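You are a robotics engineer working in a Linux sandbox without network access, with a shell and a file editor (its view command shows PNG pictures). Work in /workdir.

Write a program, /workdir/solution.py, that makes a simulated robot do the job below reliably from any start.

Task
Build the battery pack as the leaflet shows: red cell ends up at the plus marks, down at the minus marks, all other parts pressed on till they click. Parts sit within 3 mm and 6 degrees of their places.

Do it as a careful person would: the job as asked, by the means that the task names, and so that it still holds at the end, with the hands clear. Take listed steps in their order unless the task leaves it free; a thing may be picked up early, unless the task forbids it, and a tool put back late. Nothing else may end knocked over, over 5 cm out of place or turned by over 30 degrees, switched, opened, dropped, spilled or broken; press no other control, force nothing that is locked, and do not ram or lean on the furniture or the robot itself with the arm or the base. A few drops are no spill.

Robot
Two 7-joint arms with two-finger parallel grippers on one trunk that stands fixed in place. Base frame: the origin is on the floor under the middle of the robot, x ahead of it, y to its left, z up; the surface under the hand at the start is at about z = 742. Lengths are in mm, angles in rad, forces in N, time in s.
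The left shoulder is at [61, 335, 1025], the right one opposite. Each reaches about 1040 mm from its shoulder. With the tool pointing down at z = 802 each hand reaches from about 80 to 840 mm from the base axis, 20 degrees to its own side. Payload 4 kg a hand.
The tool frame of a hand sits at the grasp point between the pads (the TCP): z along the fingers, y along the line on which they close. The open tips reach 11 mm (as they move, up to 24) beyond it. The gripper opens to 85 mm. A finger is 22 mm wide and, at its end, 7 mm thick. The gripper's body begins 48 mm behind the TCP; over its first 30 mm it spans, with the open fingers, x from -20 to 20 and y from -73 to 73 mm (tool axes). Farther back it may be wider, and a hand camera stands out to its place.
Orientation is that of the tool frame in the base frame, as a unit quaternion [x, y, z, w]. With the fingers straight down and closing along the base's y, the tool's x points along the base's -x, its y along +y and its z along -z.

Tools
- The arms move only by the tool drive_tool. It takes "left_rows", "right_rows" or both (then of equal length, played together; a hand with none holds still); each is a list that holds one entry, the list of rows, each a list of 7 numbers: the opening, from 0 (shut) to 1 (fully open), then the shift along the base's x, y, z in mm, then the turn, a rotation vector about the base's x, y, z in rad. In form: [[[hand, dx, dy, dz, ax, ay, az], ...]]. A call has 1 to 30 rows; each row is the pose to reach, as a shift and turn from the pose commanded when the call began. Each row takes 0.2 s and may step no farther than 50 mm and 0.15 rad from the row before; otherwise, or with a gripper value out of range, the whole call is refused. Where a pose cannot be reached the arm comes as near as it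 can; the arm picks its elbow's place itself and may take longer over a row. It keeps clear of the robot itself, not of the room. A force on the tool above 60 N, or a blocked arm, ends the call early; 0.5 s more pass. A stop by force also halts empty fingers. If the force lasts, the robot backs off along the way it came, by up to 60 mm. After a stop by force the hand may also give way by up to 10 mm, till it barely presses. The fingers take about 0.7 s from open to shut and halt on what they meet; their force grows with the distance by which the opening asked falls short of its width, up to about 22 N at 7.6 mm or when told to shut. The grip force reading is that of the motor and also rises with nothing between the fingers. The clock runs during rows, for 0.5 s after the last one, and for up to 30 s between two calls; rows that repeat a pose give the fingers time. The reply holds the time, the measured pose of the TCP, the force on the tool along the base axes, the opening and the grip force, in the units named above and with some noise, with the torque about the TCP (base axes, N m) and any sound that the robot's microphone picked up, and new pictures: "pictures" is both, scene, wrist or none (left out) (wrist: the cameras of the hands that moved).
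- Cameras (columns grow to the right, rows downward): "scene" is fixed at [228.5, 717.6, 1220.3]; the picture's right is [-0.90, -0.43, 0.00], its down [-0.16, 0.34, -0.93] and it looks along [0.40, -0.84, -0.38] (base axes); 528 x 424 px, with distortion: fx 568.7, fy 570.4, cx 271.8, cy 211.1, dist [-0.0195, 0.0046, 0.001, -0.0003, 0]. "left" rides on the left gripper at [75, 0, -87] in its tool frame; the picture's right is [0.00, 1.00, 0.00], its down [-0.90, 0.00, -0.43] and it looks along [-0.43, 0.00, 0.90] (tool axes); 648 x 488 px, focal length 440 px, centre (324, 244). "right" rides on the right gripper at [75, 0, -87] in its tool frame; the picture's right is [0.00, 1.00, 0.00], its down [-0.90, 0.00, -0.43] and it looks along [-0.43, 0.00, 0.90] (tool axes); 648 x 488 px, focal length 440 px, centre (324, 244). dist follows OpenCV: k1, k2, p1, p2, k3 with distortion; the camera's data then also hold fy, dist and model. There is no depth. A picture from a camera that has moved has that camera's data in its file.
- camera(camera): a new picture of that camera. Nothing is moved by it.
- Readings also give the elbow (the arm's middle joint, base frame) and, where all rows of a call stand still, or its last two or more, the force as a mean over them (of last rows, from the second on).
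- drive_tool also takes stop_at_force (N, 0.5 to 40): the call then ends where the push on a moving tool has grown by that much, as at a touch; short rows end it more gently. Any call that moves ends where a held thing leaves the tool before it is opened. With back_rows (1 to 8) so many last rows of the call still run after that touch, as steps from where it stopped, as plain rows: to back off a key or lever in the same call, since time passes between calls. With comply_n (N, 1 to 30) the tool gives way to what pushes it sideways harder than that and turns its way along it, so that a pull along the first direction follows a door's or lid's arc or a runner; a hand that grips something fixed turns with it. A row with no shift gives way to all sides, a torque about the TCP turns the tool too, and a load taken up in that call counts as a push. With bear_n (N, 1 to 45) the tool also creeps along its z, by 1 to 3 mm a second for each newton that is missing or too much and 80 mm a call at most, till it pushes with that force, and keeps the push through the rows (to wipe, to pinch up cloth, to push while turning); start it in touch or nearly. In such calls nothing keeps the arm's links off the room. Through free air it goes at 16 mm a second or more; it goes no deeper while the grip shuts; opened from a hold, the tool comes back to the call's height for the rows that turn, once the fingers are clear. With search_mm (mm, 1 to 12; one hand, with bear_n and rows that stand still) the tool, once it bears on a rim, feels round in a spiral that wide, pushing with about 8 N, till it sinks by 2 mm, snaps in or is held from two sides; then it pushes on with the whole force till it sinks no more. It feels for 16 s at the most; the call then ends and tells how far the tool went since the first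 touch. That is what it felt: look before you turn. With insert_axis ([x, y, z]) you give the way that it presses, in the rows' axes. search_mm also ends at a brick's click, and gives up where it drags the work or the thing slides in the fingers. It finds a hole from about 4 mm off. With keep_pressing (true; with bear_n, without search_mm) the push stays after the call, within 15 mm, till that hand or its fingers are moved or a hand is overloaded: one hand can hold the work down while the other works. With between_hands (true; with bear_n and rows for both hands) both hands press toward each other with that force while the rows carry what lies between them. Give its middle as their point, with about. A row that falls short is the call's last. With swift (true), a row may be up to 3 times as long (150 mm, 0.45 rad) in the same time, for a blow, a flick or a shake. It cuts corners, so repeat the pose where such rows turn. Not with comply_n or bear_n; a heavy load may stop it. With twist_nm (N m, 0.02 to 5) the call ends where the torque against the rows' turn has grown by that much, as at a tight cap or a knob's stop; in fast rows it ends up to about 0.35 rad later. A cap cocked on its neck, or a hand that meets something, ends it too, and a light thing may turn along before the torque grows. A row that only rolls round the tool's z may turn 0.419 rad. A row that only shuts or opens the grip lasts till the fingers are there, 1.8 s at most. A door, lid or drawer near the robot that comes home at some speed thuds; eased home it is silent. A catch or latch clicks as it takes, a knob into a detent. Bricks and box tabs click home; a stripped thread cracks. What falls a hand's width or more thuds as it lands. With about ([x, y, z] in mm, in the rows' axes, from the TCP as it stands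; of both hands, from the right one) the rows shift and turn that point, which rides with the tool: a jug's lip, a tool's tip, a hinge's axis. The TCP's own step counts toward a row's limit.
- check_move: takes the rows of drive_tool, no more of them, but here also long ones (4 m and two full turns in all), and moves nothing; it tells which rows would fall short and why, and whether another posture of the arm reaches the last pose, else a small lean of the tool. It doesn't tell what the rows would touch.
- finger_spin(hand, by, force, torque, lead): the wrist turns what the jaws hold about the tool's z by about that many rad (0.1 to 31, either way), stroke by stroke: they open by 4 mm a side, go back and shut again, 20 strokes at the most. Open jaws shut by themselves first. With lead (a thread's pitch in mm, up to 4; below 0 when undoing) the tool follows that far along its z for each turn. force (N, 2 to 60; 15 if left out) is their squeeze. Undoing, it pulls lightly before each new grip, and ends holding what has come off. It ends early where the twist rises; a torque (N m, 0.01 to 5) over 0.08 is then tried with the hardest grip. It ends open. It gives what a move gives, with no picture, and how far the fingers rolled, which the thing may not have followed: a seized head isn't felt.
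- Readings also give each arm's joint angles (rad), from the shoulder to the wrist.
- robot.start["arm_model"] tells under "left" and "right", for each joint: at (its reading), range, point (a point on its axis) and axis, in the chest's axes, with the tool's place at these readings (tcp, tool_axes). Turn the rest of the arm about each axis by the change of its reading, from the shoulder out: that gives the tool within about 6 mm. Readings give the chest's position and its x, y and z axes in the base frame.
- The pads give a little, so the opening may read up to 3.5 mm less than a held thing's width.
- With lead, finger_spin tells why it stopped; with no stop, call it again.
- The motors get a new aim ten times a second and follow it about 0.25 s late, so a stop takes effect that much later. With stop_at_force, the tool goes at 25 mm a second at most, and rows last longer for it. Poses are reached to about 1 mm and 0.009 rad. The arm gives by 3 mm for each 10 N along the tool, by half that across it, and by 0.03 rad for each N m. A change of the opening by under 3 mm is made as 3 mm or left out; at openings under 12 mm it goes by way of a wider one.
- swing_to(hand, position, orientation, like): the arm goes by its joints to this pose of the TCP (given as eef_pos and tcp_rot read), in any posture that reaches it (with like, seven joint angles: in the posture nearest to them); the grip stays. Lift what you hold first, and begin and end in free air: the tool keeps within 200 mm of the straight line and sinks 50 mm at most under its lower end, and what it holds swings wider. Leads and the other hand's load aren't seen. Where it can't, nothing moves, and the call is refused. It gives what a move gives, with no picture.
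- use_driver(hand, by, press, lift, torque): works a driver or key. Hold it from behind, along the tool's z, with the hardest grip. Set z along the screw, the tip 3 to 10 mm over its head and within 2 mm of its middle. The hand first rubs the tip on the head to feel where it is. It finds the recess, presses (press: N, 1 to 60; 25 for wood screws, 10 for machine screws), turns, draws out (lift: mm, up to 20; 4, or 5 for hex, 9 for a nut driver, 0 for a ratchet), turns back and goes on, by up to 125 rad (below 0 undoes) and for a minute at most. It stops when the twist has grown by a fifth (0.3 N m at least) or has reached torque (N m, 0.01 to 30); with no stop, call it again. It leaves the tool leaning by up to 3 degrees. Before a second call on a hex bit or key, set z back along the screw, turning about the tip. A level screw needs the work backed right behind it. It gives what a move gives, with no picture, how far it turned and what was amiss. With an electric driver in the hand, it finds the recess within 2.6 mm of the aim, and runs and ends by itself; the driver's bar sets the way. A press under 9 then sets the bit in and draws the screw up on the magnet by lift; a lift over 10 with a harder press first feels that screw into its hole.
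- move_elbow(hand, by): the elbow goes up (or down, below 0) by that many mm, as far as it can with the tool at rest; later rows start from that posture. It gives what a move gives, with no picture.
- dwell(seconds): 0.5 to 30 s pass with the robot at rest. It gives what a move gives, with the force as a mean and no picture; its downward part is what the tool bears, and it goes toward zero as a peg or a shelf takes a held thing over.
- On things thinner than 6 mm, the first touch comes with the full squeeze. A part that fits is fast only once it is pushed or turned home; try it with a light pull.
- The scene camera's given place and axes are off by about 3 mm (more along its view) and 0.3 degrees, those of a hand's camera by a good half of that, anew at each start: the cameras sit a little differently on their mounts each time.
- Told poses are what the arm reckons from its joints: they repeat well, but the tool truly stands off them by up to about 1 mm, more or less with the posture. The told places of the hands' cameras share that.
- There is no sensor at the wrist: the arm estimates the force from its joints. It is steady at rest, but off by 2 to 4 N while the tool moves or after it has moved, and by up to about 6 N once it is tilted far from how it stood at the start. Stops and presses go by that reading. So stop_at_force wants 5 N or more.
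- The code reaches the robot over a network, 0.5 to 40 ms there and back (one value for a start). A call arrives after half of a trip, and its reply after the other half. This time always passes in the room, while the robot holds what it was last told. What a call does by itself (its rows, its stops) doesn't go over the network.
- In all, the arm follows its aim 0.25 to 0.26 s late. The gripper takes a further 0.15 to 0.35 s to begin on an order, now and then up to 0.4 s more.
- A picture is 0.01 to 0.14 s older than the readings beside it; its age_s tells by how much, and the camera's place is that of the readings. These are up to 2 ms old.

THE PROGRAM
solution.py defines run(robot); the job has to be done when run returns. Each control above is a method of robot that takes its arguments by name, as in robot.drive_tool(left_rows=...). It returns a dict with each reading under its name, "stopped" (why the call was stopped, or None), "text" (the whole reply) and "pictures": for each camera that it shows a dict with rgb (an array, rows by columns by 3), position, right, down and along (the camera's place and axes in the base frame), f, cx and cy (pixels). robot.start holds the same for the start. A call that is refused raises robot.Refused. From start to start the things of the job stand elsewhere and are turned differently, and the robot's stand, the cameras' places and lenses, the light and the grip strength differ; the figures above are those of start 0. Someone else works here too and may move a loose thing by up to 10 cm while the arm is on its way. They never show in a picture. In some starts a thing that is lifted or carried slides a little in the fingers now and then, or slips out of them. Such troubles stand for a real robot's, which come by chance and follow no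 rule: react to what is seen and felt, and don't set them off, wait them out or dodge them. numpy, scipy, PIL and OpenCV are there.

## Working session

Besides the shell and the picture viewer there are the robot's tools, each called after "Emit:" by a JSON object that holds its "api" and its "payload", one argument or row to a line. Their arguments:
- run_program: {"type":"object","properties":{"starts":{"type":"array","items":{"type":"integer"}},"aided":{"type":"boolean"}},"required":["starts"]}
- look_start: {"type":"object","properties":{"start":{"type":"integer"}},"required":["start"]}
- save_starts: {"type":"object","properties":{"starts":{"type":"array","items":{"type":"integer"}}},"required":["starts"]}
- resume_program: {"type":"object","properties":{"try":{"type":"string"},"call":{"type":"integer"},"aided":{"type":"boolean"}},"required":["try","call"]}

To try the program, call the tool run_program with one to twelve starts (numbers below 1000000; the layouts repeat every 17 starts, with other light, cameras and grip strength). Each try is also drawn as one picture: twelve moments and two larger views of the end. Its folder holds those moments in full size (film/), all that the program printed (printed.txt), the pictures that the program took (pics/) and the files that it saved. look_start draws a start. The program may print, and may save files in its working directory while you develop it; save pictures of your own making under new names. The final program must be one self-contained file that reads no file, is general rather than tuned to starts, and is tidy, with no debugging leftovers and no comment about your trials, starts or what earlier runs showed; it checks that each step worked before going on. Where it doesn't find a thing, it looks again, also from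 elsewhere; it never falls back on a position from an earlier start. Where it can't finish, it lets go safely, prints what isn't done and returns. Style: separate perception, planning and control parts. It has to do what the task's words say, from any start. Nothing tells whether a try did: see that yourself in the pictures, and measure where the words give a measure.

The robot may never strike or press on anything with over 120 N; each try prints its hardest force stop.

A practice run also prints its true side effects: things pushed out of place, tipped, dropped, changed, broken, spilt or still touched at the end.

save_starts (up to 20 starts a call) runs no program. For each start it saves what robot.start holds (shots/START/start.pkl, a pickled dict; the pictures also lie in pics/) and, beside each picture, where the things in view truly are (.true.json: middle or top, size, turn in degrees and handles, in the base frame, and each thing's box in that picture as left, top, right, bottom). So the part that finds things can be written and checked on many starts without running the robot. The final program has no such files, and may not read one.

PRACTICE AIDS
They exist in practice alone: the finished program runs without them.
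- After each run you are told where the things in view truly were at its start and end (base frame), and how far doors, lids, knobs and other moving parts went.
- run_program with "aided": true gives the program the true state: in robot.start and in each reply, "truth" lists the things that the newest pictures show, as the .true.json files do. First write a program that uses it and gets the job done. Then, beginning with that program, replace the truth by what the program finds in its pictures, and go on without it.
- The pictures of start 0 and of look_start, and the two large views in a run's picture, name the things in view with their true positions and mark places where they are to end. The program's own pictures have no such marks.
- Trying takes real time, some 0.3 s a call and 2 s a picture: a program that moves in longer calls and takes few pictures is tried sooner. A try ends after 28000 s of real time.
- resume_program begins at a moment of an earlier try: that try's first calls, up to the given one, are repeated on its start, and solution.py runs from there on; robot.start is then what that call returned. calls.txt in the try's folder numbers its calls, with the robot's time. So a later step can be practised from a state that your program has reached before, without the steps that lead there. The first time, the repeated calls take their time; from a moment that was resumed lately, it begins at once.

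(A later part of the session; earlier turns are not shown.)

```bash
cd /workdir && cat src/d_scene.py
```

```text
# ======================================================================================
# Perception: the things on the table
# ======================================================================================

CLEAR, DIM = 0.72, 0.5      # how believable a find has to be in the first search, and in the second
GRID_STEP = 4.0
GRID = np.stack(np.mgrid[120:1080:GRID_STEP, -720:560:GRID_STEP, 0:1], axis=-1)[:, :, 0]


def poll(views, points, paint):
    """For each view and point: how well the picture fits a paint there, and whether that is news."""
    return np.array([view.evidence(np.eye(4)[None], points, paint) for view in views])[:, :, 0].swapaxes(0, 1)


def paint_plan(views, paint, height):
    """A plan of the level `height`: the share of the views that show a paint there."""
    fits, news = poll(views, GRID.reshape(-1, 3) + height * UP, paint)
    return ((fits * news).sum(axis=0) / (news.sum(axis=0) + 0.3)).reshape(GRID.shape[:2])


def peaks(plan, size, count):
    """The places of the plan's highest hills of about that size."""
    plan = cv2.GaussianBlur(plan, (0, 0), size / 3 / GRID_STEP)
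    tops = (plan == cv2.dilate(plan, np.ones((5, 5), np.uint8))) & (plan > 0.12)
    return GRID[tops][np.argsort(-plan[tops])[:count]]


class Room:
    """The table and what stands fixed round it, placed by the edges of the green mat."""

    MAT_DEPTH = 520.0

    def __init__(self, views):
        self.mat_low, self.mat_high = (front, _), (_, left) = self.find_mat(views)
        self.low, self.high = (_, wall), (back, _) = self.mat_low - (260, 65), self.mat_high + (20, 120)
        walls = Shape([block(-900, back, wall - 300, wall, 0, 2000, ANY),
                       block(back, back + 300, wall - 300, 1500, 0, 2000, ANY),
                       block(front + 255, back, left + 125, 1500, 0, TABLE_Z + 270, ANY)])
        other_kit = Shape([block(front + 35, front + 210, left + 45, 1500, 0, TABLE_Z + 35, BLUE),
                           block(front + 35, back, left + 150, 1500, 0, TABLE_Z + 35, BLUE),
                           block(front - 5, back, left + 13, 1500, 0, TABLE_Z + 1, BLUE)])
        leaflet = self.find_leaflet(views)
        self.fixtures = [(walls, np.eye(4)), (other_kit, np.eye(4)), (LEAFLET, leaflet)]
        from_leaflet = LEAFLET.gaps(carry(inverse(leaflet), GRID + (TABLE_Z + 1.5) * UP))[..., 1]
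        self.open = self.holds(GRID) & (from_leaflet > 8)

    def find_mat(self, views):
        """The mat's near right corner and its far left one."""
        green = (paint_plan(views, MAT, TABLE_Z) > 0.4).astype(np.uint8)
        _, labels, stats, _ = cv2.connectedComponentsWithStats(
            cv2.morphologyEx(green, cv2.MORPH_OPEN, np.ones((5, 5), np.uint8)))
        if len(stats) < 2:
            raise Trouble("the work mat is not in sight")
        mat = GRID[labels == 1 + stats[1:, cv2.CC_STAT_AREA].argmax()]
        low = mat.min(axis=0)[:2] - GRID_STEP / 2
        return low, np.array([low[0] + self.MAT_DEPTH, mat[:, 1].max() + GRID_STEP / 2])

    def find_leaflet(self, views):
        """The leaflet stands on the mat and faces the robot."""
        (front, right), (back, left) = self.mat_low, self.mat_high
        poses = np.array([shift(x, y, TABLE_Z + 1) @ turn("z", yaw) for x in np.arange(front + 150, back, 30)
                          for y in np.arange(right + 150, left - 120, 40) for yaw in range(-120, -50, 12)])
        scores, fits = paint_score(LEAFLET, poses, views, 150, strictness=30)[0], []
        while len(fits) < 10 and all(fit.found < 0.47 for fit in fits):
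            guess = poses[scores.argmax()]
            scores[np.linalg.norm((poses - guess)[:, :2, 3], axis=1) < 55] = -np.inf
            guess = improve(LEAFLET, guess, views, [20, 25, 0, 0, 0, 0.1], strictness=30)
            fits.append(fit_edges(LEAFLET, guess, views, [9, 9, 0.1, 1e-4, 1e-4, 0.03], reaches=(20, 10, 4)))
        return max(fits, key=lambda fit: fit.found).frame

    def floor(self, point):
        """The height of the top at a point."""
        on_mat = (self.mat_low < point[:2]).all() and (point[:2] < self.mat_high).all()
        return TABLE_Z + (1.0 if on_mat else -1.0)

    def holds(self, points, margin=0.0):
        """Which points lie over the part of the table that this kit's things can get to."""
        return ((self.low + margin < points[..., :2]) & (points[..., :2] < self.high - margin)).all(axis=-1)


@dataclass(eq=False)
class Thing:
    """One thing of the kit."""
    kind: Kind
    frame: np.ndarray = None        # None while its place is not known
    last_seen: np.ndarray = None    # the pose in which it was lost, till it has been looked for
    tumbled: bool = False           # it has fallen or been pushed about, and may have turned over

    def lose(self):
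        if self.frame is not None:
            self.frame, self.last_seen = None, self.frame

    @property
    def body(self):
        return self.kind.shape, self.frame

    @property
    def middle(self):
        return carry(self.frame, self.kind.shape.centre[None])[0]

    def is_near(self, point, reach):
        return point is None or np.linalg.norm(self.middle - point) < self.kind.shape.radius + reach


class Scene:
    """Where everything is that no hand holds."""

    def __init__(self, views):
        self.room = Room(views)
        self.things = [Thing(kind) for kind in KINDS.values() for _ in range(kind.count)]
        self.base, self.seated = self.things[0], set()

    def all(self, name):
        return [thing for thing in self.things if thing.kind.name == name]

    def known(self, name):
        return [thing for thing in self.all(name) if thing.frame is not None]

    def bodies(self, *but, near=None):
        """The shapes and poses of the fixtures and of the things whose places are known."""
        return self.room.fixtures + [thing.body for thing in self.things
                                     if thing.frame is not None and thing not in but and thing.is_near(near, 130)]

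    def missing(self):
        """The things that were lost and have not been looked for yet."""
        return [thing for thing in self.things if thing.frame is None and thing.last_seen is not None]

    def obstacles(self, *but):
        """The bodies to keep clear of. What was lost on the table may still be there."""
        shadows = [(thing.kind.shape, self.settled(thing.kind, thing.last_seen)) for thing in self.missing()]
        return self.bodies(*but) + [(shape, frame) for shape, frame in shadows if frame is not None]

    def over_base(self, points):
        """Whether any of some points lies over the base's plate."""
        return self.base.frame is not None and (
            BASE.gaps(carry(inverse(self.base.frame), points) * (1, 1, 0) + 2 * UP)[:, 0] < -1.5).any()

    def settled(self, kind, frame):
        """The pose set flat on the top or the rack under it, or None if it leans or lies higher."""
        up = frame[2, :3]
        ups = np.array([rest[2, :3] for rest in kind.rests])
        if kind.shape in (CELL, CAP):
            ups[ups[:, 2] ** 2 < 0.5] = unit(up * (1, 1, 0))
        ups = np.vstack([ups, ups * (-1, -1, 1)])
        flat = frame[:3, :3] @ ups[(ups @ up).argmax()]
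        axis = np.cross(flat, UP)
        frame = nudged(frame, np.r_[0, 0, 0, axis], kind.shape.centre)
        middle, corners = carry(frame, kind.shape.centre[None])[0], carry(frame, kind.shape.corners)
        floor, bottom, rack = self.room.floor(middle), corners[:, 2].min(), self.all("rack")[0]
        if kind.shape is CELL and rack.frame is not None and abs(up[2]) > 0.9:
            floor += 4.0 * (RACK.gaps(carry(inverse(rack.frame), middle[None]) * (1, 1, 0) + UP).min() < 0)
        level = np.linalg.norm(axis) * kind.shape.radius < 4.0 + 0.02 * kind.shape.radius
        clear = kind.name == "base" or not self.over_base(corners[corners[:, 2] < bottom + 3])
        return shift(z=floor - bottom) @ frame if level and clear and abs(bottom - floor) < 6 else None

    def refine(self, kind, frame, views, others):
        """The edge fit near a pose. What lies flat is kept flat."""
        flat, spin = self.settled(kind, frame), 4.0 / kind.shape.radius
        if flat is None:
            fit = fit_edges(kind.shape, frame, views, [3, 3, 2, spin, spin, spin], others)
            flat = self.settled(kind, fit.frame)
            if flat is None:
                return fit
        rise = 0.7 if kind.name == "base" else 0.3
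        return fit_edges(kind.shape, flat, views, [3, 3, rise, 0.004, 0.004, spin], others)

    def guesses(self, kind, views):
        """Rough poses round the patches of a kind's paints that no known thing explains."""
        turns, guesses = spins(24 if kind.shape.radius < 100 else 72), []
        for rest, (paint, point, size) in itertools.product(map(kind.resting, kind.rests), kind.keys):
            x, y, height = carry(rest, np.array([point], float))[0]
            if height > 2:
                plan = paint_plan(views, paint, TABLE_Z + height) * self.room.open
                for place in peaks(plan, size, 4 + kind.count):
                    poses = pose(place + TABLE_Z * UP) @ turns @ shift(-x, -y) @ rest
                    guesses.append(poses[paint_score(kind.shape, poses, views, 150, 0.5)[0].argmax()])
        return np.array(guesses).reshape(-1, 4, 4)

    def tumbles(self, kind, views):
        """Rough poses in any turn and at any height, round the places where the views agree on a kind's paint."""
        paint, point, size = kind.keys[0]
        places = (GRID[self.room.open] + (TABLE_Z + np.arange(8, 120, 8))[:, None, None] * UP).reshape(-1, 3)
        fits, news = poll(views, places, paint)
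        votes = np.maximum((news * (2 * fits - 1)).sum(axis=0) - 0.9, 0) ** 2
        if not votes.any():
            return np.zeros((0, 4, 4))
        random, count = np.random.default_rng(0), int(60 * kind.shape.radius) + 4000
        twists = np.c_[random.choice(places, count, p=votes / votes.sum()), Rotation.random(count, 0).as_rotvec()]
        poses = nudged(pose(np.negative(point)), twists, np.array(point))
        poses = poses[carry(poses, kind.shape.corners[::5])[..., 2].min(axis=1) > TABLE_Z - 0.3 * kind.shape.radius]
        poses = poses[np.argsort(-paint_score(kind.shape, poses, views, 100, 0.6)[0])[:10]]
        scatter = [5, 5, 5] + [min(0.3, 15 / kind.shape.radius)] * 3
        return np.array([improve(kind.shape, frame, views, scatter) for frame in poses])

    def judge(self, kind, frame, views):
        """The fit near a pose, or near that pose half turned, and how believable it is."""
        shape, verdicts, others = kind.shape, [], self.bodies(near=frame[:3, 3])
        for flip in [UPRIGHT] if kind.flip is None else [UPRIGHT, kind.flip]:
            fit = self.refine(kind, frame @ flip, views, others)
            frame, (score, seen) = fit.frame, paint_score(shape, fit.frame[None], views)
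            leaning = self.settled(kind, frame) is None
            buried = kind.is_part and any(
                body.gaps(carry(inverse(place) @ frame, shape.centre[None])).min() < -3 for body, place in others)
            verdicts.append((frame, fit.merit + 0.3 * score[0] / (seen[0] + 50) - 0.15 * leaning - buried))
            if 0: LOG(kind.name, carry(fit.frame, shape.centre[None])[0].round(1), 'tilt %.0f' % np.degrees(np.arccos(np.clip(fit.frame[2, 2], -1, 1))), 'found %.2f len %d ratio %.2f seen %d worth %.2f' % (fit.found, fit.length, score.max() / (seen[0] + 1), seen[0], verdicts[-1][1]))
        return max(verdicts, key=lambda verdict: verdict[1])

    def examine(self, kind, guesses, views):
        """The most believable pose from some guesses at one place: flat ones first, then leaning ones."""
        scatter, best = max(4.0, kind.keys[0][2] / 6), (None, 0.0)
        for lean, guess in itertools.product((0.0, 0.2) if kind.shape.radius < 50 else (0.0,), guesses):
            frame = improve(kind.shape, guess, views, [scatter, scatter, 15 * lean, lean, lean, 0.12], rounds=5)
            best = max(best, self.judge(kind, frame, views), key=lambda verdict: verdict[1])
            if best[1] > (0.75 if lean else 0.9):
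                break
        return best

    def discover(self, kind, views, least):
        """Yields the poses of things of a kind that no known thing explains, the clearest first."""
        guesses, misses = self.guesses(kind, views), 0
        while len(guesses) and misses < 3:
            scores = paint_score(kind.shape, guesses, views, 300, strictness=0.4)[0]
            guesses = guesses[np.argsort(-scores)[:(scores > 15).sum()]]
            if not len(guesses):
                return
            middles = carry(guesses, kind.shape.centre[None])[:, 0, :2]
            close = np.flatnonzero(np.linalg.norm(middles - middles[0], axis=1) < 27)[:5]
            frame, worth = self.examine(kind, guesses[close], views)
            if worth > least:
                guesses = guesses[1:]
                yield frame
            else:
                guesses, misses = np.delete(guesses, close, 0), misses + 1

    def dig(self, kind, views, least):
        """Like `discover`, but a part may also lie askew, on other things or in a free seat."""
        while True:
            frames = [*itertools.islice(self.discover(kind, views, least), 1)]
            if kind.is_part:
                frames += [*self.tumbles(kind, views)]
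            if self.base.frame is not None:
                frames += [self.base.frame @ seat.frame @ rest for seat in SEATS
                           if seat.kind is kind and seat not in self.seated
                           for rest in ([UPRIGHT, OVERTURNED] if kind.shape is CELL else [UPRIGHT])]
            frame, worth = max((self.judge(kind, frame, views) for frame in frames),
                               key=lambda verdict: verdict[1], default=(None, 0.0))
            LOG('dig', kind.name, len(frames), None if frame is None else frame[:3, 3].round(), round(worth, 2))
            if worth <= least:
                return
            yield frame

    def search(self, views, lost):
        """Looks for lost things in the views: for the clear cases first, then for the hard ones."""
        for view in views:
            view.claim(self.bodies())
        for (finder, least), kind in itertools.product(((self.discover, CLEAR), (self.dig, DIM)),
                                                       dict.fromkeys(thing.kind for thing in lost)):
            wanted = [thing for thing in lost if thing.kind is kind and thing.frame is None]
            for thing, frame in zip(wanted, finder(kind, views, least)):
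                thing.frame = frame
                for view in views:
                    view.claim([thing.body], afresh=False)
        for thing in lost:
            if thing.frame is not None:
                thing.frame = self.refine(thing.kind, thing.frame, views, self.bodies(thing, near=thing.middle)).frame
                LOG('found', thing.kind.name, thing.middle.round(), 'up', thing.frame[2, :3].round(2))

    def track(self, thing, views, in_front=()):
        """Follows a thing that is about where it was. One that is not there is lost."""
        kind, others = thing.kind, [*self.bodies(thing, near=thing.middle), *in_front]
        fit = self.refine(kind, thing.frame, views, others)
        if fit.length > 40 and fit.found < 0.75:
            for view in views:
                view.claim(others)
            wider = improve(kind.shape, thing.frame, views, [6, 6, 0, 0, 0, 4 / kind.shape.radius])
            for guess in [wider] if kind.flip is None else [wider, fit.frame @ kind.flip]:
                rival = self.refine(kind, guess, views, others)
                fit = rival if rival.merit > fit.merit + 0.06 else fit
        LOG('track', thing.kind.name, (fit.frame - thing.frame)[:3, 3].round(1), np.degrees(rotation_between(thing.frame, fit.frame)).round(1), 'found %.2f len %d' % (fit.found, fit.length))
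        if fit.length > 40 and fit.found < 0.35:
            thing.lose()
        else:
            thing.frame = fit.frame
        return thing.frame is not None

    def review(self, views, point=None):
        """Follows the known things, or those near a point, and looks for all that are lost."""
        for thing in self.things:
            if thing.frame is not None and thing.is_near(point, 150):
                self.track(thing, views)
        self.search(views, [thing for thing in self.things if thing.frame is None])

    def in_hand(self, kind, frame, view, firm):
        """A held part's pose in the tool's frame. The pads leave it free to slide and turn between them."""
        shape, axes, held = kind.shape, view.tool[:3, :3], view.tool @ frame
        others = self.bodies(near=held[:3, 3])
        view.claim(others)
        doubt, reaches = [1.5, 0.3, 1.5, 0.004 if firm else 0.1, 1.5 / shape.radius, 0.004], (14, 7, 4, 2)
        fit = fit_edges(shape, held, [view], doubt, others, axes, reaches)
        if fit.found < 0.75:
            down = unit(axes[2, 1] * axes[:, 1] - UP)
            slid = max((fit_edges(shape, shift(*way * down) @ held, [view], doubt, others, axes, reaches)
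                        for way in range(4, 25, 4)), key=lambda rival: rival.merit)
            fit = slid if slid.merit > fit.merit + 0.2 else fit
        LOG('in hand', kind.name, (inverse(view.tool) @ fit.frame - frame)[:3, 3].round(1), np.degrees(rotation_between(frame, inverse(view.tool) @ fit.frame)).round(1), 'found %.2f len %d' % (fit.found, fit.length))
        return inverse(view.tool) @ fit.frame

    def settle(self, thing):
        """A part that was let go lies flat, or else it has tumbled and is lost."""
        thing.last_seen, thing.frame = thing.frame, self.settled(thing.kind, thing.frame)

    def occupant(self, seat):
        """The loose part that stands in a seat, home or not, or None."""
        for thing in self.known(seat.kind.name):
            local = inverse(self.base.frame) @ thing.frame
            home = shift(z=-np.clip((local - seat.frame)[2, 3], 0, seat.catch if seat.button else 0)) @ local
            if min(spread(seat.kind.shape, home, seat.frame @ twin) for twin in spins(seat.kind.symmetry)) < 4.5:
                return thing
        return None

    def join(self, thing, seat):
        """Makes a part one with the base."""
        self.things.remove(thing)
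        self.seated.add(seat)
        solids = [solid.placed(seat.frame) for solid in seat.kind.shape.solids]
        self.base.kind = replace(self.base.kind, shape=Shape(self.base.kind.shape.solids + solids, BASE.spacing))

    def confirm(self, thing, seat, views):
        """Whether the views show a part in its seat, and a cell with the right end up."""
        base, shape = self.base, seat.kind.shape
        thing.frame = base.frame @ seat.frame
        if not self.track(base, views):
            return False
        goal, spin = base.frame @ seat.frame, 2.0 / shape.radius
        fit = fit_edges(shape, goal, views, [2, 2, 0.5, spin, spin, spin], [base.body])
        LOG('confirm', thing.kind.name, (inverse(goal) @ fit.frame)[:3, 3].round(1), np.degrees(rotation_between(goal, fit.frame)).round(1), 'found %.2f len %d' % (fit.found, fit.length))
        right, wrong = paint_score(shape, np.array([fit.frame, fit.frame @ OVERTURNED]), views)[0]
        LOG('polarity', round(right), round(wrong))
        return fit.merit > 0.35 and spread(shape, fit.frame, goal) < 4.5 and (shape is not CELL or right > wrong)
```

```bash
cd /workdir && cat src/e_arm.py src/g_rig.py
```

```text
# ======================================================================================
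# Planning: postures and ways
# ======================================================================================

def tool_down(position, yaw, pitch=0.0):
    """A tool pose with the fingers down, turned by `yaw` and tipped away from its camera by `pitch`."""
    return shift(*position) @ turn("z", yaw) @ turn("y", 180 - pitch)


def other(hand):
    return HANDS[hand == HANDS[0]]


PARK = {"left": tool_down((270, 340, 1190), 70), "right": tool_down((270, -340, 1190), -70)}
HUB = {"left": tool_down((420, 170, 1050), 70), "right": tool_down((420, -170, 1050), -70)}


class Arm:
    """The kinematics of one arm, in the postures that have the elbow up."""

    MARGINS = np.array([(0.3, 0.3, 0.3, 0.27, 0.5, 0.1, 0.2), (-0.3, -0.3, -0.3, -0.08, -0.5, -0.1, -0.2)]).T
    LINK_BALLS = [(1, 3, 0.5, 60), (1, 3, 1.0, 75), (3, 5, 0.33, 55), (3, 5, 0.67, 55), (3, 5, 1.0, 62)]

    def __init__(self, start, hand):
        model = start["arm_model"][hand]
        chest = pose(start["chest position"], np.array(start["chest axes"]).T)
        self.known = np.array(model["at"])
        self.limits = np.array(model["range"]) + self.MARGINS
        self.points = carry(chest, np.array(model["point"]))
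        self.axes = unit(np.array(model["axis"]) @ chest[:3, :3].T)
        self.tool = chest @ pose(model["tcp"], np.array(model["tool_axes"]).T)
        tool, points, axes = (value[0] for value in self.forward(np.zeros((1, 7))))
        self.signs, self.upright = np.sign(axes.sum(axis=1)), tool[:3, :3]
        self.shoulder = np.r_[points[0, :2], points[1, 2]]
        self.offsets = np.diff(points[[0, 2, 4], 1])        # sideways, before and after the third joint
        self.upper, self.fore, self.last = np.diff([*points[[1, 3, 5], 2], tool[2, 3]])
        self.hub = self.solve(HUB[hand][None])[0][0]
        self.other_arm = Shape([block(-400, 90, -90, 90, -30, 450, ANY)]), pose(PARK[other(hand)][:3, 3])

    def forward(self, joints):
        """Tool poses, and the points and axes of the joints, for a stack of postures."""
        frame = np.tile(np.eye(4), (len(joints), 1, 1))
        points, axes = [], []
        for angles, point, axis in zip((joints - self.known).T, self.points, self.axes):
            points.append(frame[:, :3, :3] @ point + frame[:, :3, 3])
            axes.append(frame[:, :3, :3] @ axis)
            frame = frame @ nudged(np.eye(4), np.outer(angles, np.r_[0, 0, 0, axis]), point)
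        return frame @ self.tool, np.stack(points, axis=1), np.stack(axes, axis=1)

    def solve(self, tools, swivel=0.0):
        """Postures for a stack of tool poses, and which of them lie well within the limits. The third
        joint stands at `swivel`, and the wrist is bent backward only where it has to be."""
        x, y, z = (tools[:, :3, 3] - self.last * tools[:, :3, 2] - self.shoulder).T
        sine, cosine, (inner, outer) = math.sin(swivel), math.cos(swivel), self.offsets
        bend = inner * sine / self.upper + np.arccos(np.clip(
            (x ** 2 + y ** 2 + z ** 2 - self.upper ** 2 - self.fore ** 2) / (2 * self.upper * self.fore), -1, 1))
        ahead = self.fore * np.sin(bend) * cosine - outer * sine
        aside = self.fore * np.sin(bend) * sine + outer * cosine + inner
        out = np.sqrt(np.maximum(x ** 2 + y ** 2 - aside ** 2, 1))
        shoulder = np.c_[np.arctan2(y, x) - np.arctan2(aside, out),
                         np.arctan2(out, z) - np.arctan2(ahead, self.upper + self.fore * np.cos(bend)),
                         np.full(len(x), swivel)]
        forearm = (Rotation.from_euler("ZYZ", shoulder) * Rotation.from_euler("Y", bend[:, None])).as_matrix()
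        wrist = np.swapaxes(forearm, 1, 2) @ tools[:, :3, :3] @ self.upright.T
        tip = np.arccos(np.clip(wrist[:, 2, 2], -1, 1))
        joints = self.signs * np.c_[shoulder, bend, np.arctan2(wrist[:, 1, 2], wrist[:, 0, 2]),
                                    tip, np.arctan2(wrist[:, 2, 1], -wrist[:, 2, 0])]
        flipped = joints * (1, 1, 1, 1, 1, -1, 1) - math.pi * np.sign(joints) * (0, 0, 0, 0, 1, 0, 1)
        plain, also = (((q > self.limits[:, 0]) & (q < self.limits[:, 1])).all(axis=1) for q in (joints, flipped))
        return np.where((also & ~plain)[:, None], flipped, joints), (plain | also) & (tip > 0.25)

    def room_left(self, joints, fixtures):
        """For a stack of postures: how far the arm's links keep from the fixtures and from the other, parked arm."""
        points = self.forward(joints)[1]
        middles = np.stack([(1 - share) * points[:, a] + share * points[:, b] for a, b, share, _ in self.LINK_BALLS], 1)
        gaps = [shape.gaps(carry(inverse(frame), middles))[..., shape.bulky].min(axis=-1)
                for shape, frame in [*fixtures, self.other_arm]]
        return (np.min(gaps, axis=0) - [ball[3] for ball in self.LINK_BALLS]).min(axis=1)


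def studs(solids, spacing):
    """The corners of some solids, and points spread over their edges and faces."""
    points = []
    for solid in solids:
        for start, end in solid.corners[solid.edges[:, :2]]:
            points.append(np.linspace(start, end, 2 + int(np.linalg.norm(end - start) / spacing)))
    points = np.vstack(points + [solid.surface(spacing)[0] for solid in solids])
    first = np.unique(np.round(points / spacing), axis=0, return_index=True)[1]
    return np.vstack([points[first]] + [solid.corners for solid in solids if len(solid.corners) < 20])


@lru_cache(maxsize=64)
def hand_points(width, opening):
    """Points on the fingers and on the rest of a hand that closes from `opening` to `width`."""
    solids = gripper_shape(opening).solids
    fingertips, linkage, body = solids[:4], solids[4:-5], solids[-5:]
    return (studs(fingertips + pad_solids(width), 4.5), np.vstack([studs(linkage, 9.0), studs(body, 18.0)]))


class Relief:
    """Height maps of some bodies on a floor, grown sideways by several radii.
    What is above them can always leave straight up."""

    def __init__(self, bodies, floor, low, high, step, radii):
        self.low, self.step = np.array(low[:2], float), step
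        self.heights = np.full(np.ceil((high[:2] - self.low) / step).astype(int), floor, np.float32)
        for shape, frame in bodies:
            for solid in shape.solids:
                if not solid.is_print:
                    self.add(solid.placed(frame))
        discs = [np.hypot(*np.mgrid[-int(r):int(r) + 1, -int(r):int(r) + 1]) <= r for r in np.divide(radii, step)]
        self.maps = np.stack([cv2.dilate(self.heights, disc.astype(np.uint8)).ravel() for disc in discs], axis=-1)

    def add(self, solid):
        corners = (solid.corners[:, :2] - self.low) / self.step
        (x0, y0), (x1, y1) = np.clip([corners.min(axis=0), corners.max(axis=0) + 2], 0, self.heights.shape).astype(int)
        if x1 > x0 and y1 > y0:
            mask = np.zeros((x1 - x0, y1 - y0), np.uint8)
            cv2.fillConvexPoly(mask, cv2.convexHull(((corners - (x0, y0))[:, ::-1] * 16).astype(np.int32)), 1, shift=4)
            roofs = solid.normals[solid.normals[:, 2] > 0.05]
            places = (np.argwhere(mask) + (x0, y0)) * self.step + self.low
            top = (((solid.corners @ roofs.T).max(axis=0) - places @ roofs[:, :2].T) / roofs[:, 2]).min(axis=1)
            window = self.heights[x0:x1, y0:y1]
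            window[mask > 0] = np.maximum(window[mask > 0], np.minimum(top, solid.corners[:, 2].max()))

    def cells(self, points):
        index = np.clip((points[..., :2] - self.low) / self.step + 0.5, 0, np.array(self.heights.shape) - 1)
        return index[..., 0].astype(np.int32) * self.heights.shape[1] + index[..., 1].astype(np.int32)

    def grade(self, frames, points, headroom):
        """For points in each of a stack of frames: how many of the maps they all clear."""
        places = carry(frames.astype(np.float32), points.astype(np.float32))
        return (places[..., 2:] - headroom > self.maps[self.cells(places)]).all(axis=1).sum(axis=1)


class Router:
    """Finds ways in joint space on which an arm, its hand and its load keep clear of everything."""

    RADII = (4, 8, 16, 28)
    TOLL = np.array([1000.0, 3.0, 0.8, 0.2, 0.0])       # for each step, by the grade of its clearance
    STEP = 0.04

    def __init__(self, arm, scene, opening, load):
        room = scene.room
        self.arm, self.fixtures = arm, room.fixtures
        self.relief = Relief(scene.obstacles(), TABLE_Z + 1, room.low - 200, room.high + 400, 4.0, self.RADII)
        self.points = np.vstack([*hand_points(opening, opening), *load])

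    def grades(self, joints):
        grades = self.relief.grade(self.arm.forward(joints)[0], self.points, headroom=14.0)
        return grades * (self.arm.room_left(joints, self.fixtures) >= 5)

    def toll(self, start, end):
        joints = np.linspace(start, end, math.ceil(abs(end - start).max() / self.STEP) + 2)[1:-1]
        return 0.7 + abs(end - start).max() + self.TOLL[self.grades(joints)].sum()

    def route(self, start, end):
        """The postures to pass, the last being `end`; none if there is no free way."""
        if self.toll(start, end) < 1.5 + abs(end - start).max():
            return [end]
        raised = [posture + lift * np.array([0, -1, 0, 0, 0, 0.5, 0])
                  for posture in (start, end) for lift in (0.12, 0.3)]
        nodes = [start, end, *raised]
        for arm, wrist in itertools.product(((raised[0] + raised[2]) / 2, self.arm.hub), (start, end)):
            nodes.append(np.r_[arm[:6], wrist[6]])
        return self.link(nodes) or self.link(nodes + self.scatter(np.array([start, end, self.arm.hub])))

    def scatter(self, postures):
        """Some free postures near and between given ones."""
        random = np.random.default_rng(0)
        joints = (random.dirichlet([0.4] * len(postures), (400, 7)) * postures.T).sum(axis=-1)
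        joints = np.clip(joints + random.normal(0, 0.15, joints.shape), *self.arm.limits.T)
        return [*joints[self.grades(joints) > 2][:30]]

    def link(self, nodes):
        """The cheapest free way from the first of some postures to the second."""
        tolls = np.zeros((len(nodes), len(nodes)))
        for first, second in itertools.combinations(range(len(nodes)), 2):
            tolls[first, second] = self.toll(nodes[first], nodes[second])
        totals, before = dijkstra(tolls, directed=False, indices=1, return_predecessors=True)
        if totals[0] >= self.TOLL[0]:
            return []
        way = [before[0]]
        while way[-1] != 1:
            way.append(before[way[-1]])
        return [nodes[index] for index in way]


# ======================================================================================
# Control: the robot's basic moves
# ======================================================================================

class Rig:
    """The robot, moved by absolute poses."""

    def __init__(self, robot):
        self.robot, self.reading = robot, dict(robot.start)
        self.aim = {hand: self.tool(hand) for hand in HANDS}
        self.opening = {hand: 1.0 for hand in HANDS}
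        self.clicks = 0

    def tool(self, hand):
        return pose(self.reading[hand + "_eef_pos"],
                    Rotation.from_quat(self.reading[hand + "_tcp_rot"]).as_matrix())

    def joints(self, hand):
        return np.array(self.reading[hand + "_joint angles"])

    def width(self, hand):
        return self.reading[hand + "_width"]

    def force(self, hand):
        return np.array(self.reading[hand + "_contact_force"])

    def call(self, control, **arguments):
        """Returns why the call was stopped, or None."""
        try:
            reply = control(**arguments)
        except self.robot.Refused as refusal:
            raise Trouble(f"the robot refused a move: {refusal}") from None
        self.reading.update(reply)
        self.clicks += bool(re.search("heard.*(snap|click)", reply["text"]))
        LOG('   ', control.__name__, reply['time_s'], reply['stopped'] or '', [l for l in reply['text'].split('\n') if ':' not in l or not l.startswith(('left', 'right', 'chest', 'time', 'stopped'))])
        return reply["stopped"]

    def drive(self, hand, *goals, width=None, step=45.0, **options):
        """Goes through some poses by straight lines. Returns why it stopped, or None."""
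        if width is not None:
            self.opening[hand] = 0.0 if width <= 0 else min((width + 1.2) / 88, 1.0)
        start, rows = self.aim[hand], [np.zeros(6)]
        for goal in goals or [start]:
            way = np.r_[(goal - start)[:3, 3], rotation_between(start, goal)]
            count = max(np.linalg.norm((way - rows[-1])[:3]) / step, np.linalg.norm((way - rows[-1])[3:]) / 0.1, 1)
            rows.extend(np.linspace(rows[-1], way, math.ceil(count) + 1)[1:])
        stopped = self.call(self.robot.drive_tool, **options,
                            **{hand + "_rows": [[[self.opening[hand], *row.tolist()] for row in rows[1:]]]})
        if not stopped:
            self.aim[hand] = goal
        elif "on the row's line" in stopped:
            along = unit((rows[-1] - rows[-2])[:3])
            self.aim[hand] = shift(*along * (along @ (self.tool(hand) - goal)[:3, 3])) @ goal
        else:
            self.aim[hand] = self.tool(hand)
        return stopped

    def swing(self, hand, goal, joints):
        """Goes by the joints to a pose. Returns why it stopped, or None."""
        stopped = self.call(self.robot.swing_to, hand=hand, position=goal[:3, 3].tolist(), like=joints.tolist(),
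                            orientation=Rotation.from_matrix(goal[:3, :3]).as_quat().tolist())
        self.aim[hand] = self.tool(hand) if stopped else goal
        return stopped

    def shot(self, hand):
        reply = self.robot.camera(camera=hand)
        picture = reply["pictures"][hand]
        self.last_shot, self.last_hand, self.truth = (picture, self.tool(hand), self.width(hand)), hand, reply.get('truth')  # DEV
        self.truths = getattr(self, 'truths', []) + [self.truth]  # DEV
        return Shot(picture, self.tool(hand), self.width(hand))
```

```bash
cd /workdir && cat src/f_plan.py
```

```text
# ======================================================================================
# Planning: grips, and the moves that bring a part to its seat
# ======================================================================================

@dataclass(eq=False)
class Grip:
    """One way to hold a part."""
    tool: np.ndarray        # in the part's frame
    width: float
    cost: float
    firm: bool              # the pads lie flat on the part, so that it can be fitted with this grip


def grips(axis, width, anchor, reach, tilts=range(-165, 181, 15), turns=(0,), rolls=(0,), asides=(0,), cost=0.0):
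    """Grips that close along an axis of the part, tilted about it, with the pads' corners `reach` beyond a point.
    A roll sets the pads askew, for a part that lies far off; they are set aside for one that is hemmed in."""
    closing = {"x": turn("z", 90), "y": np.eye(4), "z": turn("y", 90) @ turn("z", 90)}[axis]
    for tilt, half_turn, roll, aside in itertools.product(tilts, turns, rolls, asides):
        slant = math.radians(abs((tilt + 45) % 90 - 45))
        depth = (reach - 8 * math.sin(slant)) / math.cos(slant)
        tool = (shift(*anchor) @ closing @ turn("x", roll) @ turn("y", 180 + tilt) @ turn("z", half_turn)
                @ shift(aside, 0, depth - tip_reach(width)))
        yield Grip(tool, width, cost + abs(roll) / 4 + 4.0 * bool(aside), not roll and not aside)


def fingertips(tilt):
    """The shut hand, tilted, with its lowest corner PRESS_GAP over a point."""
    tool = shift(z=PRESS_GAP) @ turn("y", 180 + tilt) @ shift(8 * np.sign(tilt), 0, -tip_reach(0))
    return Grip(tool, 0, abs(tilt) / 5, True)


PRESS_GAP = 2.5
BOTH_WAYS, ASKEW, SQUARE = (0, 180), (-15, 15), (-90, 0, 90, 180)
FROM_ABOVE, FROM_ASIDE = range(-45, 46, 15), [*range(-135, -44, 15), *range(45, 136, 15)]
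GRIPS = {
    "cell": [*grips("y", 21, (0, 0, 18), 7, range(-90, 91, 15)),
             *grips("y", 21, (0, 0, -18), 7, range(90, 271, 15)),
             *grips("y", 21, (0, 0, 0), 6, FROM_ASIDE, cost=0.5),
             *grips("y", 21, (0, 0, 0), 3, (-90, 90), asides=(-30, -10, 10, 30), cost=1.0),
             *grips("z", 70, (0, 0, 0), 6, (0,), BOTH_WAYS, asides=(-7, 0, 7), cost=4.0)],
    "holder": [grip for x in (0, -40, 40, -75, 75) for rolls, reach in (((0,), 5.5), (ASKEW, -1))
               for grip in grips("y", 31, (x, 0, 9), reach, FROM_ABOVE, BOTH_WAYS, rolls, cost=abs(x) / 20)],
    "link": [*grips("y", 22.6, (0, 0, 16), 3.5), *grips("x", 50, (0, 0, 16), 3.5, cost=1.0),
             *grips("y", 22.6, (0, 0, 16), 3.5, FROM_ABOVE, rolls=ASKEW),
             *grips("y", 22.6, (0, 0, 16), 3.5, (0, 180), asides=(-19, 19)),
             *grips("x", 50, (0, 0, 16), 3.5, SQUARE, asides=(-7, 7), cost=1.0),
             *grips("z", 23, (0, 0, 11.5), 5, (-90, 90), BOTH_WAYS, asides=(-13, 13), cost=1.0)],
    "cap": [*grips("y", 24, (0, 0, 16), 3.5), *grips("y", 24, (0, 0, 16), 3.5, SQUARE, asides=(-6, 6)),
            *grips("z", 29, (0, 0, 14.5), 6, (0,), BOTH_WAYS, asides=(-5, 5), cost=1.0)],
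    "module": [*grips("x", 30, (0, 0, 14), 3.5, turns=BOTH_WAYS), *grips("y", 50, (0, 0, 14), 3.5, turns=BOTH_WAYS),
               *grips("x", 30, (0, 0, 14), 3.5, FROM_ABOVE, BOTH_WAYS, ASKEW),
               *grips("x", 30, (0, 0, 14), 3.5, (0, 180), BOTH_WAYS, asides=(-19, 19)),
               *grips("y", 50, (0, 0, 14), 3.5, SQUARE, BOTH_WAYS, asides=(-8, 8))],
    "fuse": [*grips("x", 28.8, (0, 0, 10), 2.0, (-60, -52, -45, 45, 52, 60)),
             *grips("x", 28.8, (0, 0, 10), 0.8, (-41.5, 41.5)), *grips("x", 28.8, (0, 0, 10), -0.5, (-38, 38)),
             *grips("x", 28.8, (0, 0, 17), 2.0, cost=1.5), *grips("z", 32, (0, 0, 16), 2.0, cost=5.0),
             *grips("x", 28.8, (0, 0, 20), 2.0, (-90, 90), asides=(-10, 10), cost=1.0)]}
PRESSES = [fingertips(tilt) for tilt in range(-30, 31, 10)]
SHOVES = [fingertips(tilt) for tilt in range(-45, 46, 15)]
LOOKS = [Grip(yaw @ shift(-45 - 2.4 * pitch, 0, 100 - pitch) @ turn("y", 180 - pitch), 71, 0.0, False)
         for yaw in spins(12) for pitch in (-25, 0, 20)]
LIFT = 90.0         # a hand comes down to a part, and leaves, by this much
SHOVE = 32.0        # how far the fingertips push a part that can't be gripped
MIDDLE = np.array([480.0, 0.0, TABLE_Z])    # where both hands work with ease
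HOPELESS = 1000.0   # the cost of a way that does not lead to the seat


@dataclass
class Hold:
    """How a hand takes or leaves a part at one place."""
    hand: str
    grip: Grip
    frame: np.ndarray       # of the part
    opening: float
    swivel: float = 0.0
    failures: int = 0       # how often it has been tried in vain

    @property
    def tool(self):
        return self.frame @ self.grip.tool


@dataclass
class Move:
    """One carry of a part, and what it and the carries after it cost."""
    take: Hold
    leave: Hold
    seats: bool             # it ends on the base and not on the table
    cost: float


class Place:
    """A pose of a part, with the cost of holding it there for each hand and grip."""

    MARGINS = (7.0, 3.0)        # between the open pads and the part
    FINGER_TOLL = np.array([np.inf, 5.0, 2.0, 0.6, 0.0, 0.0])       # by the grade of their clearance
    BODY_TOLL = np.array([np.inf, 12.0, 5.0, 2.0, 0.6, 0.0])
    STEEPEST = 62.0

    def __init__(self, planner, grips, symmetry, frame, relief, dodge=0.0):
        self.grips, margins = grips, self.MARGINS[1:] if dodge else self.MARGINS
        if symmetry == ROUND and abs(frame[2, 2]) < 0.99:
            frame = frame @ turn("z", math.degrees(math.atan2(frame[2, 1], frame[2, 0])))
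        self.frames = frame @ spins(symmetry)
        tools = self.frames @ np.array([grip.tool for grip in self.grips])[:, None]
        tools[..., :2, 3] -= dodge * tools[..., :2, 2]
        pitch = np.degrees(np.arccos(np.clip(-tools[..., 2, 2], -1, 1)))
        costs, self.swivels = np.full((2, len(HANDS), *pitch.shape), np.inf)
        steep = pitch < self.STEEPEST
        for index, hand in enumerate(HANDS):
            costs[index, steep], self.swivels[index, steep] = planner.postures(hand, tools[steep])
        widths = np.array([grip.width for grip in self.grips])
        crowding = np.full((len(margins), *pitch.shape), np.inf)
        for width, (index, margin) in itertools.product(set(widths), enumerate(margins)):
            some = np.isfinite(costs).any(axis=0) & (widths == width)[:, None]
            fingers, body = hand_points(width, width + 2 * margin)
            crowding[index, some] = 0.8 * index + np.maximum(self.FINGER_TOLL[relief.grade(tools[some], fingers, 1.5)],
                                                             self.BODY_TOLL[relief.grade(tools[some], body, 4.0)])
        self.failures = np.zeros(costs.shape, int)
        for hold in planner.setbacks:
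            if hold.grip in self.grips and np.linalg.norm((hold.frame - frame)[:3, 3]) < 25:
                self.failures[HANDS.index(hold.hand)] += np.linalg.norm(
                    (tools - hold.tool)[..., :3, :3], axis=(-2, -1)) < 0.5
        costs += crowding.min(axis=0) + (pitch / 20) ** 2 + 8 * self.failures + [[grip.cost] for grip in self.grips]
        self.openings = widths[:, None] + 2 * np.array(margins)[crowding.argmin(axis=0)]
        self.twins, self.costs = costs.argmin(axis=2), costs.min(axis=2).ravel()

    def hold(self, choice):
        hand, grip = divmod(choice, len(self.grips))
        twin = self.twins[hand, grip]
        return Hold(HANDS[hand], self.grips[grip], self.frames[twin], self.openings[grip, twin],
                    self.swivels[hand, grip, twin], self.failures[hand, grip, twin])


class Planner:
    """Chooses hands, grips and, where one carry will not do, places to set a part down in between."""

    REGRASP = 12.0      # the cost of setting a part down and taking it anew
    SWIVELS = np.array([0.0, -0.6, 0.6])

    def __init__(self, arms, scene, joints):
        self.arms, self.scene, self.joints = arms, scene, joints
        self.setbacks = []      # the holds that have failed at the present seat
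        self.random = np.random.default_rng(0)

    def postures(self, hand, tools):
        """The cost of coming down to each of some tool poses (infinite where the arm can't), and the swivel for it."""
        arm, costs = self.arms[hand], np.full((len(self.SWIVELS), len(tools)), np.inf)
        for cost, swivel in zip(costs, self.SWIVELS):
            (low, reached), (high, also) = arm.solve(tools, swivel), arm.solve(shift(z=LIFT) @ tools, swivel)
            good = reached & also & (abs(high - low).max(axis=1) < 0.8)
            low, high = low[good], high[good]
            *there, on_the_way = (arm.room_left(joints, self.scene.room.fixtures)
                                  for joints in (low, high, 0.8 * high + 0.2 * arm.hub))
            room = np.minimum(*there)
            cost[good] = (np.where(room > 8, 2 * ramp(room, 40, 8), np.inf) + 25 * (on_the_way < 5)
                          + 2 * ramp(high[:, 3], 0.7, 0.3)
                          + ramp(abs(low[:, 4]), 1.2, 2.2) + 3 * (low[:, 5] < 0) + 5 * abs(swivel)
                          + 0.15 * abs(low[:, 6] - self.joints(hand)[6]))
        return costs.min(axis=0), self.SWIVELS[costs.argmin(axis=0)]

    def relief(self, middle, bodies):
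        return Relief(bodies, self.scene.room.floor(middle), middle - 280, middle + 280, 1.0, (1.5, 3, 5, 8, 12))

    def place(self, thing, frame, dodge=0.0):
        relief = self.relief(frame[:3, 3], self.scene.obstacles(thing))
        return Place(self, GRIPS[thing.kind.name], thing.kind.symmetry, frame, relief, dodge)

    def spots(self, thing):
        """Free places on the table on which a part may be set down."""
        room, kind, others = self.scene.room, thing.kind, self.scene.obstacles(thing)
        relief = Relief(others, 0, GRID[0, 0], GRID[-1, -1] + 1, GRID_STEP, [0])
        free = GRID_STEP * cv2.distanceTransform(
            ((relief.heights == 0) & room.holds(GRID, 30)).astype(np.uint8), cv2.DIST_L2, 3)
        worth = np.minimum(free, 110) - 0.12 * np.linalg.norm((GRID - MIDDLE)[..., :2], axis=-1)
        ahead, left = GRID[..., 0], GRID[..., 1]
        worth[(ahead < 320) | (abs(ahead - room.mat_low[0]) < 30) | (left > room.mat_high[1] - 30)] = -np.inf
        for _ in range(4):
            spot = GRID.reshape(-1, 3)[worth.argmax()]
            worth[np.linalg.norm(GRID - spot, axis=-1) < 110] = -np.inf
            near = self.relief(spot, others)
            for rest in map(kind.resting, kind.rests[:kind.steady]):
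                x, y, _ = carry(rest, kind.shape.centre[None])[0]
                for yaw in spins(1 if kind.symmetry == ROUND and abs(rest[2, 2]) > 0.9 else 12):
                    frame = pose(spot + room.floor(spot) * UP) @ yaw @ shift(-x, -y) @ rest
                    if free.ravel()[relief.cells(carry(frame, kind.shape.skin[0]))].min() > 15:
                        yield Place(self, GRIPS[kind.name], kind.symmetry, frame, near)

    def seat_place(self, thing, seat):
        """A seat asks for a firm grip, and more of its pose than a place on the table does."""
        place = self.place(thing, self.scene.base.frame @ seat.frame, seat.dodge)
        place.costs = np.where([grip.firm for grip in place.grips] * len(HANDS), 2 * place.costs, np.inf)
        return place

    def direct(self, start, goal):
        """The cheapest single carry."""
        choice = (start.costs + goal.costs).argmin()
        return Move(start.hold(choice), goal.hold(choice), True, (start.costs + goal.costs)[choice])

    def roundabout(self, thing, start, goal):
        """The first carry of the cheapest way that leads over the table."""
        spots = list(self.spots(thing))
        if not spots:
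            raise Trouble("there is no free place on the table")
        costs = np.array([spot.costs for spot in spots])
        onward = (costs + goal.costs).min(axis=1)
        for _ in range(2):
            onward = np.minimum(onward, (costs + (costs + onward[:, None]).min(axis=0)).min(axis=1) + self.REGRASP)
        totals = start.costs + costs + np.minimum(onward, HOPELESS)[:, None] + self.REGRASP
        spot, choice = np.unravel_index(totals.argmin(), totals.shape)
        return Move(start.hold(choice), spots[spot].hold(choice), False, totals[spot, choice])

    def choose(self, seat):
        """The part that is easiest to bring to a seat, or one that is in the way on the base, and its next carry."""
        things = self.scene.known(seat.kind.name)
        in_the_way = [thing for thing in things if self.scene.over_base(carry(thing.frame, thing.kind.shape.corners))]
        things = in_the_way or things
        goal = self.seat_place(things[0], seat)
        if not np.isfinite(goal.costs).any():
            raise Trouble("no hand can get at its place")
        starts = [self.place(thing, thing.frame) for thing in things]
        moves = [self.direct(start, goal) for start in starts]
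        if min(move.cost for move in moves) > 2 * self.REGRASP:
            moves = [min(move, self.roundabout(thing, start, goal), key=lambda way: way.cost)
                     for move, thing, start in zip(moves, things, starts)]
        return min(zip(things, moves), key=lambda pair: pair[1].cost)

    def aside(self, load):
        """Where to set down what a hand holds."""
        choices = GRIPS[load.thing.kind.name]
        choice = HANDS.index(load.hand) * len(choices) + choices.index(load.grip)
        spot = min(self.spots(load.thing), key=lambda place: place.costs[choice], default=None)
        if spot is None or spot.costs[choice] > HOPELESS:
            raise Trouble("there is no free place on the table")
        return spot.hold(choice)

    def options(self, ways, symmetry, frame, bodies, busy=HANDS):
        """The ways to touch or look at a point among some bodies, cheapest first. A busy hand is preferred."""
        place = Place(self, ways, symmetry, frame, self.relief(frame[:3, 3], bodies))
        costs = place.costs + np.repeat([2.0 * (hand not in busy) for hand in HANDS], len(place.grips))
        return [place.hold(choice) for choice in np.argsort(costs) if np.isfinite(costs[choice])]

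    def pressing(self, thing, frame, busy):
        """How to bring the shut fingertips down on a point of a part."""
        holds = self.options(PRESSES, ROUND, frame, self.scene.obstacles(thing), busy)
        if not holds:
            raise Trouble(f"no hand can get at the {thing.kind.name}")
        return holds[0]

    def shoving(self, thing):
        """Where the shut fingertips come down beside a part, and the level way on which they push it into the open."""
        middle, others = thing.middle, self.scene.obstacles(thing)
        skin, relief = carry(thing.frame, thing.kind.shape.skin[0]), self.relief(middle, others)
        ways, upper = spins(24)[:, :3, 0], skin[skin[:, 2] > skin[:, 2].min() + 4]
        room = sum(relief.grade(np.array([pose(reach * way) for way in ways]), upper, 0) for reach in (4, 12, 25, 45))
        slimness = 1 - np.ptp(skin @ ways.T, axis=0) / (2 * thing.kind.shape.radius)
        worth = room + 4 * slimness + ways @ (MIDDLE - middle) / 40 + 2 * self.random.random(len(ways))
        height = max(skin[:, 2].max() - 7 - PRESS_GAP, TABLE_Z + 1)
        for way, gap in itertools.product(ways[np.argsort(-worth)][:15], (15, 28)):
            in_line = skin[abs((skin - middle) @ np.cross(way, UP)) < 12]
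            start, stroke = middle + (((in_line - middle) @ way).min() - gap) * way, (gap + SHOVE) * way
            swept = [(shape, pose(-share * stroke) @ frame) for shape, frame in others for share in (0, 0.5, 1)]
            if holds := self.options(SHOVES, ROUND, shift(*start[:2], height), [thing.body, *swept]):
                return holds[0], stroke
        raise Trouble(f"no hand can get at the {thing.kind.name}")

    def handover(self, load, half_turn):
        """The holds of both hands with which a part is passed on in mid air, to be held by its other face."""
        facing = pose(MIDDLE + 320 * UP) @ turn("x", -90 if load.hand == "left" else 90)
        square = [grip for grip in GRIPS[load.thing.kind.name]
                  if grip.tool[2, 2] < -0.99 and abs((grip.tool - load.grip.tool)[0, 3]) > 55]
        for grip, spin in itertools.product(square, range(0, 360, 45)):
            frame = facing @ turn("z", spin)
            holds = (Hold(load.hand, load.grip, frame, grip.width + 30),
                     Hold(other(load.hand), grip, frame @ half_turn, grip.width + 30))
            ways = [self.arms[hold.hand].solve(np.array([hold.tool, hold.tool @ shift(z=-LIFT)])) for hold in holds]
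            if all(reached.all() and np.ptp(joints, axis=0).max() < 0.8 for joints, reached in ways):
                return holds
        raise Trouble(f"the {load.thing.kind.name} can't be passed to the other hand")

    def viewpoints(self, point):
        """Hands and tool poses for a few views of a place on the table, from different sides."""
        holds = self.options(LOOKS, 1, shift(*point[:2], TABLE_Z), self.scene.obstacles())
        for _ in range(4):
            if holds:
                yield holds[0].hand, shift(z=LIFT) @ holds[0].tool, holds[0].swivel
                holds = [hold for hold in holds if np.linalg.norm((hold.tool - holds[0].tool) @ (75, 0, -87, 1)) > 120]
```

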